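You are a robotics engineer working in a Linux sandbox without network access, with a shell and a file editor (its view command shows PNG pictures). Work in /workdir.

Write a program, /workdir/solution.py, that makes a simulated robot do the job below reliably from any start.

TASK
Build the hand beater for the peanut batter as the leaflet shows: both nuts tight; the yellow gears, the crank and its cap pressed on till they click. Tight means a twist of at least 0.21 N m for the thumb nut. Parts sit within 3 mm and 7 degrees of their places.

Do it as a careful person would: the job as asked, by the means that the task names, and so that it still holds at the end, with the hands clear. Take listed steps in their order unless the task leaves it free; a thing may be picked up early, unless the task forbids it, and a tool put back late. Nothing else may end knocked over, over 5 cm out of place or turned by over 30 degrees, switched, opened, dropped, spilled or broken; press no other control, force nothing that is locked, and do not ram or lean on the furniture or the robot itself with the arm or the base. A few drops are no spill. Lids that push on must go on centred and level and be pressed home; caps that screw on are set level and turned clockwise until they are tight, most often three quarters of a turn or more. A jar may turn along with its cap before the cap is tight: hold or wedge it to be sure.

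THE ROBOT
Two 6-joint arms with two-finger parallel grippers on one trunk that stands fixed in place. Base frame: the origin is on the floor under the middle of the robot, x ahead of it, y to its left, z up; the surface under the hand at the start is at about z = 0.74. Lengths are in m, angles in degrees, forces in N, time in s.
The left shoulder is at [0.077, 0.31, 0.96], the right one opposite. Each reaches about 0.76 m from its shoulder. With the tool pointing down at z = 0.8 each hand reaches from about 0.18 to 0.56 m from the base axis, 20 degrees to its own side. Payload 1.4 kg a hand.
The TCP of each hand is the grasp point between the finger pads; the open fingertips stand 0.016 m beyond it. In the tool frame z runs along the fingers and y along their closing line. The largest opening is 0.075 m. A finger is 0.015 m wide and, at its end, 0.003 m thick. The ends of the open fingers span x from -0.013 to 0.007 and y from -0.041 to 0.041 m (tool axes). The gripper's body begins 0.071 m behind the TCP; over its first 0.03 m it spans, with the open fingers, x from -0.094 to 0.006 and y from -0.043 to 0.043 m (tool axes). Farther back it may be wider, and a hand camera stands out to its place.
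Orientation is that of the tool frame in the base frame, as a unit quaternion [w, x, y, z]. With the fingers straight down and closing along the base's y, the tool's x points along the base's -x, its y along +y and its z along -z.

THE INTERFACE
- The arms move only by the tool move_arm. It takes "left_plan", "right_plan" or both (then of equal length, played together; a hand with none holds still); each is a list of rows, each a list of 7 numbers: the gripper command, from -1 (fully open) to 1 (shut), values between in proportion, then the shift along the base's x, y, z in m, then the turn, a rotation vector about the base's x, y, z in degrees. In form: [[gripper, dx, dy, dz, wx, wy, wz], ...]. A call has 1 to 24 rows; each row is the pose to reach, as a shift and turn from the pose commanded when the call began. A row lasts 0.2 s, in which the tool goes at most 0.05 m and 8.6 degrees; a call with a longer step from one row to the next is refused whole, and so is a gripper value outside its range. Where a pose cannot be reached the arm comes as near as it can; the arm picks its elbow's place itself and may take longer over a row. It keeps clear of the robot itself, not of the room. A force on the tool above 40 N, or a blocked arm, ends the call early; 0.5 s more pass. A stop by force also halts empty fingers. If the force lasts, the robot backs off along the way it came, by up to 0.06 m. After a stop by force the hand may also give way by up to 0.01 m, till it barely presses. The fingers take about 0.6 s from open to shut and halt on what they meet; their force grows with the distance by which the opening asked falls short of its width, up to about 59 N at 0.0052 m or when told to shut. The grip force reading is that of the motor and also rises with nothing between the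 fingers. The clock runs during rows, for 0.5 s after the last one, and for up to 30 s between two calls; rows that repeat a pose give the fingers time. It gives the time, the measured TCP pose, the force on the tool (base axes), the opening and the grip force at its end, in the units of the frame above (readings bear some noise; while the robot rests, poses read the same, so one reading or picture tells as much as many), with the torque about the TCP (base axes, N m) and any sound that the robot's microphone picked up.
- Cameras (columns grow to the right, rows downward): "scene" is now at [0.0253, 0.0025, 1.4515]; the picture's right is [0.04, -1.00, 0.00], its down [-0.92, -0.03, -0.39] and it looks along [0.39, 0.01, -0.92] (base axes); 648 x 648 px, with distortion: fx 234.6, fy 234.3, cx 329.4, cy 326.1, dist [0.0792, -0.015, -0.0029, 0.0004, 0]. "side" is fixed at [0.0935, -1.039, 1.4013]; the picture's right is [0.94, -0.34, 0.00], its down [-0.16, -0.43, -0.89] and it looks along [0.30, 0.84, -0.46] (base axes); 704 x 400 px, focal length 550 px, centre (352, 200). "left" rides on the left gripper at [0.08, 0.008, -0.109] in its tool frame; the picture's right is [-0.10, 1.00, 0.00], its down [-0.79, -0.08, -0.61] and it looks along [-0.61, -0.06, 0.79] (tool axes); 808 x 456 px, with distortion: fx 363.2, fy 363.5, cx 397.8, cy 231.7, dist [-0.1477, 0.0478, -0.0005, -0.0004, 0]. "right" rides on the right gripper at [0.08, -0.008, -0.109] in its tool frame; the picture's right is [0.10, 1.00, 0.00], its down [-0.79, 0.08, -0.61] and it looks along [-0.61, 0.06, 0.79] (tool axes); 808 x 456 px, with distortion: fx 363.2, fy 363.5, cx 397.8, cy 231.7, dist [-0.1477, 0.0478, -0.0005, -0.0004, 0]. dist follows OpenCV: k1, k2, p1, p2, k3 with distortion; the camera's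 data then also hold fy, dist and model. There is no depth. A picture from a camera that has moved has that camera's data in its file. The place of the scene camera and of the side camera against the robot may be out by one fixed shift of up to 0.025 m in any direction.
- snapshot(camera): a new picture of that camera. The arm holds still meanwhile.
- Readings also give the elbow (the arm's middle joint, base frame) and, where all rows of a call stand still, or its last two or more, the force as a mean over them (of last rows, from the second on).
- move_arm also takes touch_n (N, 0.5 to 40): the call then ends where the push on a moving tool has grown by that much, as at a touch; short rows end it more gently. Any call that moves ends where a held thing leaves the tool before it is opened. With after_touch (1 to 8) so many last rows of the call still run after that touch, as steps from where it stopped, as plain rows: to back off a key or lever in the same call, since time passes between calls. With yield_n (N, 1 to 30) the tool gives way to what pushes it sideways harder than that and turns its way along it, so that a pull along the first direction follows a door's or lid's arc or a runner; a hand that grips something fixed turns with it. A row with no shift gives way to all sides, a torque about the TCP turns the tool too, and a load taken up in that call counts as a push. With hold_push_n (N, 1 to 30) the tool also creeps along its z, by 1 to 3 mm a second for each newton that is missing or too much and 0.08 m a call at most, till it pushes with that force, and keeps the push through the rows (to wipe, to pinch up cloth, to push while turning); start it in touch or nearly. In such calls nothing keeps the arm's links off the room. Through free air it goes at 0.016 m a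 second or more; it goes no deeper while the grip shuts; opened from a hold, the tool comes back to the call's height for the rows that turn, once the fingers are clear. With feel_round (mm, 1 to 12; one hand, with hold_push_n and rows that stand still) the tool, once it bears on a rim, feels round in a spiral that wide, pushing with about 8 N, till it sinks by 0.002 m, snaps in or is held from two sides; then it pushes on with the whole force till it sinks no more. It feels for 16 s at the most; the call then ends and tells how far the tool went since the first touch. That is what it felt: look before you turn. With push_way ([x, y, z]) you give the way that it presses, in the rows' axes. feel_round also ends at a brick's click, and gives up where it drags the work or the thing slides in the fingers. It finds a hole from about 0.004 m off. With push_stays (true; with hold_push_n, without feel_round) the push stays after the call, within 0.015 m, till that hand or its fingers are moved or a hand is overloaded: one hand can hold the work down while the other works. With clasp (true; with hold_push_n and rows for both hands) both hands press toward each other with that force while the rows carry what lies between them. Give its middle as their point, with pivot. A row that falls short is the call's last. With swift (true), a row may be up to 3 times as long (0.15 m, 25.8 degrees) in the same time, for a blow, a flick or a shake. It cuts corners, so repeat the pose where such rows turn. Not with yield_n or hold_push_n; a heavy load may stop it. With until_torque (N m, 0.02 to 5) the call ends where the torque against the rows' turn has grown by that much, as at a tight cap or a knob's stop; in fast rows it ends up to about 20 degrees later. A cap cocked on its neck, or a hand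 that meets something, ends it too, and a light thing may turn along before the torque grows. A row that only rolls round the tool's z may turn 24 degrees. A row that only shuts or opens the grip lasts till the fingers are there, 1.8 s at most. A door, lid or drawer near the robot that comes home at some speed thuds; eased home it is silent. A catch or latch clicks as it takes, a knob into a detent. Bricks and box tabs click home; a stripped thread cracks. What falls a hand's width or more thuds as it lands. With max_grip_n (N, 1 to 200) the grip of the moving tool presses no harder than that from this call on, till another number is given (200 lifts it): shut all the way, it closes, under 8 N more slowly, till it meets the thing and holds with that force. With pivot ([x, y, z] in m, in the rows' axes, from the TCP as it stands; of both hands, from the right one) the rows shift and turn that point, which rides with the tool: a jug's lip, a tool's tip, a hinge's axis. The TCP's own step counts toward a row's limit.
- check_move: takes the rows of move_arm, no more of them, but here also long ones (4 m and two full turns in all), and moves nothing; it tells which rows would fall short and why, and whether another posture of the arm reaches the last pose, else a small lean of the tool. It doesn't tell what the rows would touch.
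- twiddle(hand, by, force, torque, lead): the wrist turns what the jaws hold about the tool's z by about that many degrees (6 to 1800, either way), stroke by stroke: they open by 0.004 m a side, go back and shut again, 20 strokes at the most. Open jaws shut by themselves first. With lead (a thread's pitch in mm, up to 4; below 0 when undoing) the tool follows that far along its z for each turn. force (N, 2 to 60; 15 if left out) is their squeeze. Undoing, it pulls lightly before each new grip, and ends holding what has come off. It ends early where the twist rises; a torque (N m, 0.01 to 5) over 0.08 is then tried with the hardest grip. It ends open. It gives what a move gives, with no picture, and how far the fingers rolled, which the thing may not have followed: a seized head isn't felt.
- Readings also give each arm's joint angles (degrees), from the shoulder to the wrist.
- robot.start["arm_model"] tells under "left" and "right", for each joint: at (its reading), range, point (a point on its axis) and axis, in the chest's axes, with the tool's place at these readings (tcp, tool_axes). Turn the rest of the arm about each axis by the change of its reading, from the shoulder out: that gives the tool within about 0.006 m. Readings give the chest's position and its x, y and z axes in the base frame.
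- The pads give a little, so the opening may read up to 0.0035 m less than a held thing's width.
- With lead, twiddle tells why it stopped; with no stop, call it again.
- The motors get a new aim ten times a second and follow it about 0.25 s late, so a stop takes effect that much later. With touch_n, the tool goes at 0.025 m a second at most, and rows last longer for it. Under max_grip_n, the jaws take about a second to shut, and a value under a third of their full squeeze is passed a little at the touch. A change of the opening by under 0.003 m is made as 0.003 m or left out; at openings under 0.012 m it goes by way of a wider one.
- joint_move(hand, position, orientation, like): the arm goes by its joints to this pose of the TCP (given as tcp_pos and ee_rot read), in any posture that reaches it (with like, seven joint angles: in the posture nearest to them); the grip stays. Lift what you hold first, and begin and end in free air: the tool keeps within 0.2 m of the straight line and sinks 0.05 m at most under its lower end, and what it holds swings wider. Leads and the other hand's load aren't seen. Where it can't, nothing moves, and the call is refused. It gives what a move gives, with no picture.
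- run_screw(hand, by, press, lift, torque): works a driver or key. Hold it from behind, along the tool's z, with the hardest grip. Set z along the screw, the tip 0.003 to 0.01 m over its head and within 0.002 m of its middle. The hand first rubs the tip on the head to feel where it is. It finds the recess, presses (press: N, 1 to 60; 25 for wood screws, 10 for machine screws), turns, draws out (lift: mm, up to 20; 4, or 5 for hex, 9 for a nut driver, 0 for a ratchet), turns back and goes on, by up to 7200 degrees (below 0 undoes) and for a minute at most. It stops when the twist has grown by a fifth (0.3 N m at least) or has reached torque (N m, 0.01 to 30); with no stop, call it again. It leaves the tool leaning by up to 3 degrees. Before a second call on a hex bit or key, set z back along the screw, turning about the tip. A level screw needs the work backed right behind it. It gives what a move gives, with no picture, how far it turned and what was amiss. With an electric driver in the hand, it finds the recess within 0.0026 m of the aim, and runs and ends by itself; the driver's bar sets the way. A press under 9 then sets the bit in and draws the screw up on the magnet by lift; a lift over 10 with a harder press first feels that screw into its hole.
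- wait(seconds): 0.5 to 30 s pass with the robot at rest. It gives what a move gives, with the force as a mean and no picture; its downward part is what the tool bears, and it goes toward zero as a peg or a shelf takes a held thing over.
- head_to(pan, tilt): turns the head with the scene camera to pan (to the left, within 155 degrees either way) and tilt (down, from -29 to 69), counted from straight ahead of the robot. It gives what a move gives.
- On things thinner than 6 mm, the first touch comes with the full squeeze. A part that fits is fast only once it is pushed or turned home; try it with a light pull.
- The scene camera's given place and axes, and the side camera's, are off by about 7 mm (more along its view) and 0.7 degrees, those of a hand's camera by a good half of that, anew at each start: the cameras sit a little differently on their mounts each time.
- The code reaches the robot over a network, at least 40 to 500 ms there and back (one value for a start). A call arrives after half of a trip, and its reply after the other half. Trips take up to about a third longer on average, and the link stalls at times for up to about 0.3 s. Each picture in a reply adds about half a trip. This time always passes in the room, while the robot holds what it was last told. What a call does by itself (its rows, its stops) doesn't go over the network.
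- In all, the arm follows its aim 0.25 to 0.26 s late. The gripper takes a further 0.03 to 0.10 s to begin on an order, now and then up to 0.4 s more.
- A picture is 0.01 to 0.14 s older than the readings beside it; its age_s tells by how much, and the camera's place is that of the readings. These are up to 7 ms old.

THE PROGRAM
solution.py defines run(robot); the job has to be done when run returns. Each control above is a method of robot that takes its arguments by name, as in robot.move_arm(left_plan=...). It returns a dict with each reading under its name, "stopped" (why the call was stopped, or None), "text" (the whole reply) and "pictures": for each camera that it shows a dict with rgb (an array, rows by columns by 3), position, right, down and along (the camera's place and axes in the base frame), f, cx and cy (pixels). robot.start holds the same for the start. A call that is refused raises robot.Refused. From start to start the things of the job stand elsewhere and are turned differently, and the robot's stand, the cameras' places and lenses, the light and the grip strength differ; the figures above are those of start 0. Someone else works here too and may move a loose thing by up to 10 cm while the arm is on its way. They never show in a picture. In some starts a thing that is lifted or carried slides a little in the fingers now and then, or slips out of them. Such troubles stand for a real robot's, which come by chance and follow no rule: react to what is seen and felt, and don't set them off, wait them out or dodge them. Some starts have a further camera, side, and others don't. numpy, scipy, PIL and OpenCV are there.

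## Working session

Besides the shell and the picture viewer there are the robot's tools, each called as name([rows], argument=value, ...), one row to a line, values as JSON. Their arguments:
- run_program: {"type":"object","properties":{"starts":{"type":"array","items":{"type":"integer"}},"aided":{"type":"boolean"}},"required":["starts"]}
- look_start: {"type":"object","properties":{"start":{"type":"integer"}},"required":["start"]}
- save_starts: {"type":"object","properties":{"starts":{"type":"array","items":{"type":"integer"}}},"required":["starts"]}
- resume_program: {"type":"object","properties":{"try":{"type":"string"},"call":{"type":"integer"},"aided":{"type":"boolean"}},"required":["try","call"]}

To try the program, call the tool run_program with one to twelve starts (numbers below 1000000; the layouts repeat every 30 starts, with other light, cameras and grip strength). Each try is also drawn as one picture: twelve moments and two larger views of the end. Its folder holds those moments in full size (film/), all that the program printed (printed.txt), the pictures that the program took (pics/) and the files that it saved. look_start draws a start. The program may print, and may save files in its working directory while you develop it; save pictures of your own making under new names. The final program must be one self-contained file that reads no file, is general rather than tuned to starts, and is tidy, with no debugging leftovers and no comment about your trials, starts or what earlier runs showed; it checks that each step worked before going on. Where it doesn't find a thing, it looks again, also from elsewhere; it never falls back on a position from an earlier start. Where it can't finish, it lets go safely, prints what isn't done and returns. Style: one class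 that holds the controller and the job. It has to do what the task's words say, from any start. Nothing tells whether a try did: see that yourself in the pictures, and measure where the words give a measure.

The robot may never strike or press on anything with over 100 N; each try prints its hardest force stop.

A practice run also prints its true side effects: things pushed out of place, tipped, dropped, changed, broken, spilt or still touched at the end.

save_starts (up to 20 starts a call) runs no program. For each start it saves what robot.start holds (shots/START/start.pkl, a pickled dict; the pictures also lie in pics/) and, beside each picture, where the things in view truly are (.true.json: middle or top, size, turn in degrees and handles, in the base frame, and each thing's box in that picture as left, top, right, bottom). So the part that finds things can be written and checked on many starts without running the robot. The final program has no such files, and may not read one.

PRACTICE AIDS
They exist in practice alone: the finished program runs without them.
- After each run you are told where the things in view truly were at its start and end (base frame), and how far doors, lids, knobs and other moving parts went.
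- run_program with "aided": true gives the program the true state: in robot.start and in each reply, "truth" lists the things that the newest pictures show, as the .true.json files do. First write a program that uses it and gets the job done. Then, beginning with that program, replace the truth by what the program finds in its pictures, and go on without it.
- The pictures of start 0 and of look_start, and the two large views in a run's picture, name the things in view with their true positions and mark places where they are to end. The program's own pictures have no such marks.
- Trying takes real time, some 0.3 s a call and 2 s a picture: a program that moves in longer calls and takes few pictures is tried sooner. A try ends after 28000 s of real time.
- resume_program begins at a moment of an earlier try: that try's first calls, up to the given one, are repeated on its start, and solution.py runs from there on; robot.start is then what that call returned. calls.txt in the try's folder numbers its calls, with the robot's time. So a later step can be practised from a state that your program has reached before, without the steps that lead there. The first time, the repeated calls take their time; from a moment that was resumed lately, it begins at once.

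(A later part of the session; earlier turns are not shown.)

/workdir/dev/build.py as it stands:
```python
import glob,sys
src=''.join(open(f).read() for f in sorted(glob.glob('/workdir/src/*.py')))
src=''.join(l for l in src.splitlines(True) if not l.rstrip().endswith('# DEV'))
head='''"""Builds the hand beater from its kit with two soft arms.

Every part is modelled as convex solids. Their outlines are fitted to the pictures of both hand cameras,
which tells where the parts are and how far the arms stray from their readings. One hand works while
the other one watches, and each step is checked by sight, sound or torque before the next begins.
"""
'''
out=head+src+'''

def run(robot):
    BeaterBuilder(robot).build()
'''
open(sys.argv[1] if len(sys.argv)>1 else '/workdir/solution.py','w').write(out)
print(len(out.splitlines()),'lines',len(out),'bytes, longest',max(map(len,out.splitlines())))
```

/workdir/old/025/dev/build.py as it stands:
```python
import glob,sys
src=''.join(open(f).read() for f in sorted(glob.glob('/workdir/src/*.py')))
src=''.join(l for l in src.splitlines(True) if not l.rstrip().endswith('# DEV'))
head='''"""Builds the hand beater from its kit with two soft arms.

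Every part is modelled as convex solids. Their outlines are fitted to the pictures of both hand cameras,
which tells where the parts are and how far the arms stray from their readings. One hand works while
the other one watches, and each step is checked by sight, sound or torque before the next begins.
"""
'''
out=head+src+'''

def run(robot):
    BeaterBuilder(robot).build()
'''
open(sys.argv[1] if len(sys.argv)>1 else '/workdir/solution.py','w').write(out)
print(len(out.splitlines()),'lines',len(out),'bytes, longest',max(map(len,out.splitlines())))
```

```bash
cd /workdir && cat src/d_shapes.py src/g_model.py && cat src/c_vision.py
```

```text
# ---------------------------------------------------------------- the shapes of the kit

def kit_shapes():
    """Each kind of thing as solids, with the origin in the middle of the face that it rests on."""
    def pin(radius, low, high, x=0.0, tip=1.2):
        return METAL, lathe([(radius, low), (radius, high - tip), (radius - 1.1, high)], x)

    posts = (-80, 80)
    shapes = {
        "tray": [(WOOD, np.r_[box(-139.3, 139.3, -159.3, 159.3, 0, 16.5), box(-138, 138, -158, 158, 0, 18)],
                  box(-133.3, 133.3, -153.5, 153.5, 8, 18))],
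        "stand": [(RED, slab(99.8, 69.8, 12.2, 3.7)),
                  (RED, rod(60.3, 12.2, 17.5, sides=64), lathe([(49, 12.2), (54, 17.5)], sides=64))]
        + [pin(4, 12.2, 137, x, 2.5) for x in posts],
        "bowl": [(METAL, lathe([(44.7, 0), (56.4, 11.9), (60.7, 32.8), (61.8, 60)], sides=64),
                  lathe([(43.7, 1.5), (55.4, 12.4), (59.7, 32.8), (60.8, 60)], sides=64))],
        "sleeve": [(BLACK, rod(8.9, 0, 66), rod(4.5, 0, 66))],
        "deck": [(WHITE, box(-94, 94, -26, 26, 0, 7.8), *[rod(4.5, 0, 7.8, x) for x in posts],
                  rod(15.7, 0, 7.8, -37.5), rod(15.7, 0, 7.8, 37.5)), pin(4, 7.8, 26)],
        "whisk": [(WHITE, rod(18.6, 0.3, 10)), (WHITE, lathe([(11, -11), (15, -7.5), (15, 0.3)])), pin(3.9, 10, 22),
                  (VAGUE, lathe([(7, -64), (14, -50), (11, -36), (3, -20)], sides=12)), (VAGUE, rod(3, -20, 0))],
        "yellow gear": [(YELLOW, part) for part in [rod(11.5, 0, 10), rod(7.9, 10, 20)]
                        + teeth(24, [(11, 1.75), (14.3, 1.65), (17.1, 0.65)], 0, 10)[1::2]],
        "blue gear": [(BLUE, part) for part in [rod(12.5, 0, 10.5), rod(19.2, 10.5, 20.4),
                                                lathe([(6.9, 20.4), (6.9, 48), (5.9, 49)])]
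                      + teeth(18, [(18.7, 1.85), (22, 1.65), (24.5, 0.7)], 10.5, 20.4)] + [pin(3.9, 49, 61)],
        "bridge": [(RED, box(-91.7, 91.7, -14, 14, 32.6, 38), rod(7.7, 32.6, 38),
                    *[rod(4.6, 32.6, 38, x) for x in posts])]
        + [(RED, rod(10.5, 0, 32.6, x), rod(4.6, 0, 32.6, x)) for x in posts],
        "nut": [(BLACK, np.vstack(teeth(16, [(13.6, 1.3)], 4, 14)[1::2]), rod(3.9, 4, 14)),
                (METAL, rod(8, 0, 4))],
        "crank": [(METAL, rod(10.3, 0, 17.7)), (METAL, rod(4.3, 17.7, 25.3)),
                  (METAL, prism([(5, -5.8), (5, 5.8), (52.5, 5.8), (52.5, -5.8), (55.5, 2.8), (55.5, -2.8)],
                                0, 5.5)),
                  (BLACK, lathe([(6, 5.5), (8.7, 23), (8.7, 33.7), (5.2, 38)], 48))],
        "cap": [(RED, lathe([(10.3, 0), (10.3, 11.4), (8.3, 12.8), (1, 14)]))]}
    return {kind: [solid(*part) for part in parts] for kind, parts in shapes.items()}


def gripper_shapes(side):
    """The two fingers and the body of a gripper, in the tool's axes. The left one is side 1."""
    def section(z, back, inner, outer):
        return [(x, y, z) for x in (back, 4.2) for y in (inner, outer)]

    knee = section(-8.7, -25.5, 0.1, 7)
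    tip = np.array(section(14.8, -7, 0, 3.1) + knee)
    root = np.array(knee + [(-50, 3, -35), (4.2, 24.2, -50.2)] + section(-63.2, -80.3, 5, 24.2))
    shapes = [[(GRIPPER, tip), (GRIPPER, root), (VAGUE, box(-94, -45, -42, 24, -72, -55))],
              [(GRIPPER, tip * [1, -1, 1]), (GRIPPER, root * [1, -1, 1]),
               (GRIPPER, box(-45, 4.2, -24.2, 35, -70.3, -63.2)), (VAGUE, box(-45, 4, 4, 36, -80, -70)),
               (VAGUE, box(-94, -60, -24, -4, -66, -55))],
              [(VAGUE, box(-94, 6, -43, 43, -100, -77)), (VAGUE, rod(30, -200, -100, -44, sides=12)),
               (VAGUE, box(0, 95, -20, 20, -135, -112))]]
    return [[solid(paint, points * [1, -side, 1]) for paint, points in parts] for parts in shapes]


class BeaterBuilder:
    """Builds the beater, guided by a Kalman filter over the arms' errors and all things' poses."""

    def __init__(self, robot):
        self.robot = robot
        self.state, self.doubt = np.zeros(0), np.zeros((0, 0))
        self.left, self.right = self.hands = [self.make_hand("left", 1), self.make_hand("right", -1)]
        self.head = self.make_frame(None, np.eye(4), spread(12, 0.7))
        shapes = kit_shapes()
        self.kit = [self.make_frame(None, np.eye(4), spread(0, 0), kind=name, spec=KINDS[name],
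                                    pieces=shapes[name], home=None, base=None, fast=False) for name in SEARCH_ORDER]
        self.stand, self.things, self.patience = self.kit[0], [], 18
        self.lookouts = cycle([(0.42, 0.28, 12), (0.52, 0.22, 20), (0.38, 0.32, 40), (0.44, 0.16, 0)])
        self.take_reading(robot.start)
        for hand in self.hands:
            hand.aim = hand.local

    # ------------------------------------------------------------ the model of the world

    def make_frame(self, parent, local, doubt, **more):
        slots = len(self.state) + np.arange(len(doubt))
        self.state = np.r_[self.state, np.zeros(len(doubt))]
        self.doubt = block_diag(self.doubt, np.diag(doubt ** 2))
        return Rec(number=slots[0], parent=parent, local=local, slots=slots, basis=np.eye(6), **more)

    def make_hand(self, name, side):
        *fingers, body = gripper_shapes(side)
        hand = self.make_frame(None, None, np.r_[ARM_DOUBT, PLAY], name=name, side=side, kind="hand",
                               pieces=body, arm=arm_model(self.robot.start, name), joints=np.zeros(6),
                               lag=np.zeros(6), bias=np.zeros(6), opening=0.0, grip=-1.0)
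        self.state[hand.slots[:len(ARM_ERRORS)]] = ARM_ERRORS
        hand.camera = self.make_frame(hand, MOUNTS[name], np.r_[2 * MM, 2.5 * MM, 5 * MM, [0.3 * DEG] * 3])
        hand.camera.basis = block_diag(MOUNTS[name][:3, :3], np.eye(3))
        hand.fingers = [self.make_frame(hand, None, spread(0, 0), kind="finger", pieces=pieces)
                        for pieces in fingers]
        return hand

    def place(self, frame):
        if frame is None:
            return np.eye(4)
        return self.place(frame.parent) @ nudged(frame.local, frame.basis @ self.state[frame.slots])

    def twists(self, frame):
        """How a frame moves with each state, as a twist about the base's origin."""
        if frame is None:
            return np.zeros((6, len(self.state)))
        twists, axes = self.twists(frame.parent), self.place(frame.parent)[:3, :3]
        twists[:, frame.slots] += lever(-self.place(frame)[:3, 3]) @ block_diag(axes, axes) @ frame.basis
        return twists

    def reset(self, frame, local, doubt):
        frame.local = local
        self.state[frame.slots] = self.doubt[frame.slots] = self.doubt[:, frame.slots] = 0
        self.loosen(frame, doubt)

    def anchor(self, thing, parent, place, doubt):
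        thing.parent = parent
        self.reset(thing, inv(self.place(parent)) @ place, doubt)

    def loosen(self, frame, doubt):
        self.doubt[frame.slots, frame.slots] += doubt ** 2

    def follow(self, hand, read):
        """Moves the modelled hand to a new reading. The first joint trails by its backlash."""
        joints, _ = inverse(hand.arm, read)
        turned, play = joints - hand.joints, hand.slots[-len(PLAY):]
        free = self.state[play[0]] - turned[0]
        lash = np.clip(free, -BACKLASH, BACKLASH)
        kept = np.exp(-np.r_[abs(free - lash) / DEG + abs(turned[0]) / DEG, [norm(turned) / (40 * DEG)] * 6])
        self.state[play] = np.r_[lash, (self.state[play] * kept)[1:]]
        self.doubt[play] *= kept[:, None]
        self.doubt[:, play] *= kept
        self.doubt[play, play] += (1 - kept ** 2) * PLAY ** 2
        hand.local, hand.joints, hand.basis = read, joints, error_basis(hand.arm, joints)

    def take_reading(self, reply):
        for hand in self.hands:
            turn = Rotation.from_quat(np.roll(reply[hand.name + "_ee_rot"], -1)).as_matrix()
            self.follow(hand, nudged(pose(reply[hand.name + "_tcp_pos"], turn), hand.bias))
            opening = reply[hand.name + "_opening"]
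            if abs(opening - hand.opening) > 0.5 * MM or hand.fingers[0].local is None:
                hand.opening = opening
                for finger, way in zip(hand.fingers, (-hand.side, hand.side)):
                    give = 0.1 if opening > 74 * MM else 0.5
                    self.reset(finger, pose((0, way * opening / 2, 0)), np.eye(6)[1] * give * MM)
        return reply

    # ------------------------------------------------------------ fitting the model to pictures

    def bodies(self):
        return self.things + [body for hand in self.hands for body in [hand] + hand.fingers]

    def view_from(self, hand, picture=None):
        name = hand.name if hand else "scene"
        view = make_view(picture or self.robot.snapshot(camera=name)["pictures"][name])
        view.camera = hand.camera if hand else self.head
        if hand:
            read = view.told @ inv(MOUNTS[name])
            hand.bias += 0.15 * gap(read, hand.local)
            self.follow(hand, read)
        else:
            self.head.local = view.told
        return view

    def trace(self, view, wanted):
        bodies = wanted + [body for body in self.bodies() if body not in wanted]
        return outline(view, self.place(view.camera), [(body.pieces, self.place(body)) for body in bodies],
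                       range(len(wanted)))

    def fit(self, view, wanted, loosened=(), widest=30.0):
        """Draws the outlines of the wanted things onto the picture's edges, with more doubt on the loosened
        frames. Gives the model so updated, and the share of each outline that was found (nan if unseen)."""
        prior, doubt, size = self.state, self.doubt.copy(), len(self.state)
        for frame, more in loosened:
            doubt[frame.slots[-6:], frame.slots[-6:]] += more ** 2
        eye = self.place(view.camera)[:3, 3]
        centres = [self.place(thing)[:3, 3] for thing in wanted]
        root = np.linalg.cholesky(doubt + 1e-14 * np.eye(size))
        slack = block_diag(*[lever(-centre) * spread(0.04 + 0.5 * norm(centre - eye), 0.12)
                             for centre in centres]).reshape(len(wanted), 6, -1)
        steps = np.zeros(size + 6 * len(wanted))
        while True:
            line = self.trace(view, wanted)
            if not len(line.point):
                self.state = prior
                return Rec(state=prior, doubt=doubt, wanted=wanted, shares=[np.nan] * len(wanted),
                           share=np.nan, count=0)
            sway = np.array([np.c_[(self.twists(thing) - self.twists(view.camera)) @ root, loose]
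                             for thing, loose in zip(wanted, slack)])
            pull = np.c_[line.slope, np.cross(line.point, line.slope)]
            pull = (np.eye(len(wanted))[line.owner, :, None] * pull[:, None]).reshape(len(pull), -1)
            sway = sway.reshape(pull.shape[1], -1)
            unsure = np.clip(1.5 * np.sqrt(np.sum(pull @ (sway @ sway.T) * pull, 1)), 1.5, widest)
            widest, before = unsure.max(), steps
            find_edges(view, line, int(2 * widest + 1))
            for share in (1, 1, 0.8, 0.6, 0.45):
                moved, blur = pull @ (sway @ (steps - before)), np.maximum(unsure * share, 0.7)
                offset, trust = match(line, moved, blur)
                weighted = pull.T * trust / (2 * blur ** 2)
                information = np.eye(len(steps)) + sway.T @ (weighted @ pull) @ sway
                steps = np.linalg.solve(information, sway.T @ (weighted @ (offset + pull @ (sway @ before))))
            self.state = prior + root @ steps[:size]
            if widest < 1.6:
                break
            widest = max(1.5, widest * 0.55)
        state, self.state = self.state, prior
        counts, found = (np.bincount(line.owner, weights, len(wanted)) for weights in (None, trust))
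        things = [thing.kind != "finger" for thing in wanted]
        return Rec(state=state, doubt=root @ inv(information)[:size, :size] @ root.T, wanted=wanted,
                   line=line, trust=trust, view=view,  # DEV
                   shares=found / np.where(counts < 10, np.nan, counts),
                   share=found[things].sum() / max(counts[things].sum(), 10), count=counts[things].sum())

    def accept(self, fitted):
        self.state, self.doubt = fitted.state, fitted.doubt
        for thing, share in zip(fitted.wanted, fitted.shares):
            thing.seen = share
        return fitted


# ---------------------------------------------------------------- pictures

def project(view, camera, points):
    local = (points - camera[:3, 3]) @ camera[:3, :3]
    x, y = (local[..., k] / np.maximum(local[..., 2], 1e-3) for k in (0, 1))
    k1, k2, p1, p2, k3 = view.dist
    r2 = np.minimum(x * x + y * y, 3.0)
    gain = 1 + r2 * (k1 + r2 * (k2 + r2 * k3))
    bent = np.stack([x * gain + 2 * p1 * x * y + p2 * (r2 + 2 * x * x),
                     y * gain + 2 * p2 * x * y + p1 * (r2 + 2 * y * y)], -1)
    return np.where(local[..., 2:] > 0.02, bent * view.lens.diagonal()[:2] + view.lens[:2, 2], -1e3)


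def rays_through(view, camera, pixels):
    flat = cv2.undistortPointsIter(np.array(pixels, float).reshape(-1, 1, 2), view.lens, view.dist,
                                   None, None, (cv2.TERM_CRITERIA_COUNT, 20, 0))[:, 0]
    rays = np.c_[flat, np.ones(len(flat))] @ camera[:3, :3].T
    return rays / norm(rays, axis=1, keepdims=True)


def inside(view, pixels, margin):
    return np.all((pixels > margin) & (pixels < view.size - 1 - margin), -1)


def sample(image, pixels):
    return cv2.remap(image, pixels.astype(np.float32), None, cv2.INTER_LINEAR,
                     borderMode=cv2.BORDER_REPLICATE)


def ramp(value, zero, one):
    return np.clip((value - zero) / (one - zero), 0, 1)


def likeness(rgb):
    """For each paint, from 0 to 1, how well each colour suits it."""
    r, g, b = (rgb[..., k].astype(np.float32) + 6 for k in range(3))
    top = np.maximum(np.maximum(r, g), b)
    vivid = 1 - np.minimum(np.minimum(r, g), b) / top
    warm = ramp(g / r, 0.56, 0.66) * ramp(g / r, 1.02, 0.94)
    suits = {RED: ramp(g / r, 0.68, 0.54) * ramp(b / g, 0.5, 0.68),
             YELLOW: warm * ramp(b / g, 0.58, 0.44),
             BLUE: ramp(r / b, 0.72, 0.55) * ramp(g / b, 0.92, 0.8),
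             BLACK: ramp(top, 135, 100) * ramp(vivid, 0.5, 0.3),
             WHITE: ramp(top, 90, 130) * ramp(vivid, 0.36, 0.24),
             WOOD: warm * ramp(b / g, 0.36, 0.5) * ramp(b / g, 0.95, 0.85) * ramp(top, 45, 75),
             TEAL: ramp(g / r, 1.02, 1.1) * ramp(g / b, 0.8, 0.9)}
    suits[GRIPPER] = suits[BLACK]
    return np.stack([suits.get(paint, np.ones_like(r)) for paint in range(ANY + 1)])


def make_view(picture):
    rgb = np.asarray(picture["rgb"])
    lens = np.array([[picture["f"], 0, picture["cx"]],
                     [0, picture.get("fy", picture["f"]), picture["cy"]], [0, 0, 1]])
    lens[:2, 2] -= 0.5
    u, _, vt = np.linalg.svd(np.array([picture["right"], picture["down"], picture["along"]]).T)
    smooth = cv2.GaussianBlur(rgb.astype(np.float32), (0, 0), 0.6)
    return Rec(rgb=rgb, smooth=smooth, lens=lens, dist=np.array(picture.get("dist", np.zeros(5)), float),
               told=pose(picture["position"], u @ vt), size=np.array(rgb.shape[1::-1]))


def outline(view, camera, placed, wanted, beside=1.5):
    """Points on those edges of the wanted things that should show in the view."""
    eye, found = camera[:3, 3], []
    tags = []  # DEV
    for number in wanted:
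        pieces, matrix = placed[number]
        origin = np.r_[apply(inv(matrix), eye), 1]
        for piece in pieces:
            if piece.paint == VAGUE:
                continue
            for part in [piece] + piece.holes:
                a, b = part.sides @ origin > 0
                shows = (a != b) | (a & part.crease) if part is piece else part.crease
                found.append(np.c_[apply(matrix, part.spots[shows]), part.runs[shows] @ matrix[:3, :3].T,
                                   part.lot[shows], np.full(shows.sum(), number)])
                tags.append(getattr(part, "base", 0) + np.flatnonzero(shows))  # DEV
    found = np.vstack(found)
    pixel = project(view, camera, found[:, :3])
    along = project(view, camera, found[:, :3] + found[:, 3:6]) - pixel
    length = norm(along, axis=1)
    keep = inside(view, pixel, 4) & (found[:, 6] * 3 < length)
    point, owner, pixel, along = found[keep, :3], found[keep, 7].astype(int), pixel[keep], along[keep]
    across = along[:, ::-1] * [1, -1] / length[keep, None]
    slope = np.stack([np.sum((project(view, camera, point + 1e-5 * axis) - pixel) * across, 1) / 1e-5
                      for axis in np.eye(3)], 1)
    aside = beside * slope / np.sum(slope ** 2, 1, keepdims=True)
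    rays = np.vstack([point - aside, point + aside, point]) - eye
    distance = norm(rays, axis=1)
    hit = cast(placed, eye, rays / distance[:, None])
    before, paint = (distance - hit.depth).reshape(3, -1), hit.paint.reshape(3, -1)[:2]
    normal, foreign = hit.normal.reshape(3, -1, 3), hit.owner.reshape(3, -1) != owner
    marked = (paint[0] != paint[1]) | (np.sum(normal[0] * normal[1], 1) < 0.7) & (paint[0] != WOOD)
    marked &= ~np.all((paint == GRIPPER) | (paint == VAGUE), 0)
    shows = marked & (before[2] < 0.4 * MM) & ~np.any(foreign & (before > 6 * MM), 0)
    return Rec(point=point[shows], owner=owner[shows], pixel=pixel[shows], across=across[shows],
               tag=np.concatenate(tags)[keep][shows],  # DEV
               slope=slope[shows], aside=aside[shows], paint=paint[:, shows])


def find_edges(view, line, reach, count=4):
    """Adds to an outline the best picture edges across each point: their offsets and merits."""
    steps = np.arange(-reach - 3.0, reach + 4.0)
    along = line.across[:, None, ::-1] * [1, -1]
    pixels = line.pixel[:, None] + steps[:, None] * line.across[:, None]
    one, middle, two = (sample(view.smooth, pixels + side * along) for side in (-1, 0, 1))
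    colour = (one + middle + two) / 3
    tones = np.array([[0.33, 0.34, 0.33], [0.6, -0.6, 0], [0.3, 0.3, -0.6]], np.float32).T
    change = norm((colour[:, 3:-1] - colour[:, 1:-3]) @ tones, axis=2)
    askew = norm((two - one)[:, 3:-3] @ tones, axis=2)
    lower, peak, upper = change[:, :-2], change[:, 1:-1], change[:, 2:]
    suits, rows = likeness(colour), np.arange(len(colour))
    merit = peak ** 2 / (peak ** 2 + 3 * askew ** 2 + 30) * peak / (peak + 15) * (peak > lower) * (peak >= upper)
    for paint, own, far in ((line.paint[0], np.s_[:, 1:-5], np.s_[:, 5:-1]),
                            (line.paint[1], np.s_[:, 5:-1], np.s_[:, 1:-5])):
        suit = suits[paint, rows]
        ends = ((line.paint[0] != line.paint[1]) & (paint <= WOOD))[:, None]
        merit = merit * (0.25 + 0.75 * suit[own]) * (1 - 0.6 * ends * suit[far])
    best = rows[:, None], np.argsort(-merit, 1)[:, :count]
    fine = (upper - lower)[best] / np.maximum(2 * (2 * peak - lower - upper)[best], 1e-6)
    line.offset, line.merit = steps[3:-3][best[1]] + np.clip(fine, -0.5, 0.5), merit[best]
    return line


def match(line, moved, blur):
    """The offset that each outline point asks for, once moved so far, and the trust in it."""
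    odds = line.merit * np.exp(-0.5 * ((line.offset - moved[:, None]) / np.reshape(blur, (-1, 1))) ** 2)
    total = odds.sum(1) * ((line.paint[0] != line.paint[1]) | (blur < 1.1))
    sharp = odds ** 2 + 1e-30
    return np.sum(sharp * line.offset, 1) / sharp.sum(1), total / (total + 0.15)


def covered(view, camera, placed):
    """The mask of the pixels that show these solids."""
    pixels = np.mgrid[1:view.size[0]:3, 1:view.size[1]:3].T
    owner = cast(placed, camera[:3, 3], rays_through(view, camera, pixels)).owner.reshape(pixels.shape[:2])
    return cv2.resize(np.uint8(owner >= 0), view.size) > 0


def stencil(placed, there, margin):
    """Pairs of points to either side of a shape's edges as seen from the origin, and their paints."""
    zoom = 5 * norm(there[:3, 3]) / margin
    view = Rec(size=np.array([2000, 2000]), dist=np.zeros(5), lens=np.array([[zoom, 0, 1000], [0, zoom, 1000]]))
    gaze = pose(turn=rot([0, np.arctan2(there[0, 3], there[2, 3]), 0]))
    line = outline(view, gaze, [(pieces, there @ matrix) for pieces, matrix in placed], range(len(placed)), 5)
    chosen = np.flatnonzero((line.paint[0] != line.paint[1]) & (line.paint.min(0) < VAGUE))
    chosen = chosen[(np.arange(64) * 0.618034 % 1 * len(chosen)).astype(int)]
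    return np.stack([line.point - line.aside, line.point + line.aside])[:, chosen], line.paint[:, chosen]


def search(view, camera, placed, height, period, known):
    """Level poses on the table where a shape suits the picture beside the known things, with scores."""
    eye, found = camera[:3, 3], []
    size = max(norm(apply(matrix, piece.corners)[:, :2], axis=1).max()
               for pieces, matrix in placed for piece in pieces)
    step = max(size / 25, 2.5 * MM, 2 * (eye[2] - height) / view.lens[0, 0])
    suits = likeness(view.smooth)
    ground = suits[[WOOD, TEAL]].max(0)
    suits[METAL] = (1 - suits[:BLACK].max(0)) * (1 - 0.6 * ground)
    suits[:VAGUE] *= ~covered(view, camera, known)
    suits[VAGUE:] = 0.6 + 0.4 * ground
    for ring in np.arange(0.05, 0.7, 0.1):
        farther, bearings = np.mgrid[-0.05:0.05:step, 0:2 * np.pi:step / (ring + 0.05)].reshape(2, -1)

        def spot(points, chosen):
            flat = (points[..., 0] + farther[chosen] + 1j * points[..., 1]) * np.exp(1j * bearings[chosen])
            return np.stack(np.broadcast_arrays(flat.real, flat.imag, points[..., 2]), -1) + eye

        foot = np.array([ring, 0, height - eye[2]])
        feet = spot(foot, np.s_[:])
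        usable = np.flatnonzero(np.all((feet[:, :2] > WORK_AREA[0]) & (feet[:, :2] < WORK_AREA[1]), 1)
                                & inside(view, project(view, camera, feet), 4))
        for turn in np.linspace(0, period, int(period * size / step / 2) + 1, endpoint=False)[:len(usable)]:
            points, paints = stencil(placed, level(foot, turn), step)
            left, total = usable, np.zeros(len(usable))
            for first, last, least in ((0, 6, 0.12), (6, 20, 0.2), (20, 64, 0.25)):
                pixels = project(view, camera, spot(points[:, None, first:last], left[:, None]))
                column, row = np.moveaxis(np.clip(pixels + 0.5, 0, view.size - 1).astype(int), -1, 0)
                paint = paints[:, None, first:last]
                fitting = suits[paint, row, column] * (1 - (paint <= BLACK) * suits[paint, row[::-1], column[::-1]])
                contrast = norm(np.subtract(*view.smooth[row, column]), axis=-1)
                total = total + np.sum(fitting.prod(0) * ramp(contrast, 10, 45), 1)
                left, total = left[total > least * last], total[total > least * last]
            found += [(total[k] / 64, feet[left[k]], turn + bearings[left[k]]) for k in np.argsort(-total)[:50]]
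    best = []
    for score, foot, yaw in sorted(found, key=lambda entry: -entry[0]):
        if len(best) < 4 and all(norm(foot - other[:3, 3]) > max(size / 2, 15 * MM) for _, other in best):
            best.append((score, level(foot, snapped(-np.pi / 2, yaw, period))))
    return best
```

```bash
cd /workdir && python dev/build.py && wc -l solution.py && python -c "import solution" && grep -c "not in the fingers" runs/*/out.txt | grep -v ":0" ; head -30 solution.py; tail -22 solution.py
```

```text
1335 lines 69636 bytes, longest 118
1335 solution.py
runs/017_start9/out.txt:1
runs/025_start61/out.txt:1
runs/025_start86/out.txt:1
"""Builds the hand beater from its kit with two soft arms.

Every part is modelled as convex solids. Their outlines are fitted to the pictures of both hand cameras,
which tells where the parts are and how far the arms stray from their readings. One hand works while
the other one watches, and each step is checked by sight, sound or torque before the next begins.
"""
from functools import cache, partial
from itertools import cycle, product
from types import SimpleNamespace as Rec

import cv2
import numpy as np
from scipy.linalg import block_diag
from scipy.spatial import ConvexHull
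from scipy.spatial.distance import cdist
from scipy.spatial.transform import Rotation

MM, DEG = 1e-3, np.pi / 180
UP = np.array([0.0, 0.0, 1.0])
RED, YELLOW, BLUE, BLACK, GRIPPER, WOOD, WHITE, TEAL, METAL, VAGUE, ANY = range(11)
norm = np.linalg.norm
inv = np.linalg.inv


# ---------------------------------------------------------------- poses (4 x 4 matrices)

def rot(vector):
    return cv2.Rodrigues(np.array(vector, float))[0]


        except (RuntimeError, ValueError, LookupError, self.robot.Refused) as trouble:
            print("Setback:", trouble)
            self.patience -= 6 if isinstance(trouble, LookupError) else 1
            return False
        return True

    def build(self):
        for hand in self.hands:
            self.accept(self.fit(self.view_from(hand, self.robot.start["pictures"].get(hand.name)), hand.fingers))
        while self.chores() and self.patience > 0:
            self.attempt(self.free_hands, self.chores()[0][1])
        for _ in range(3):
            if self.attempt(self.free_hands):
                break
        for hand in self.hands:
            self.attempt(partial(self.park, hand))
        left = [words for words, _ in self.chores()]
        print("Not done: " + ", ".join(left) if left else "The beater is built.")


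def run(robot):
    BeaterBuilder(robot).build()
```

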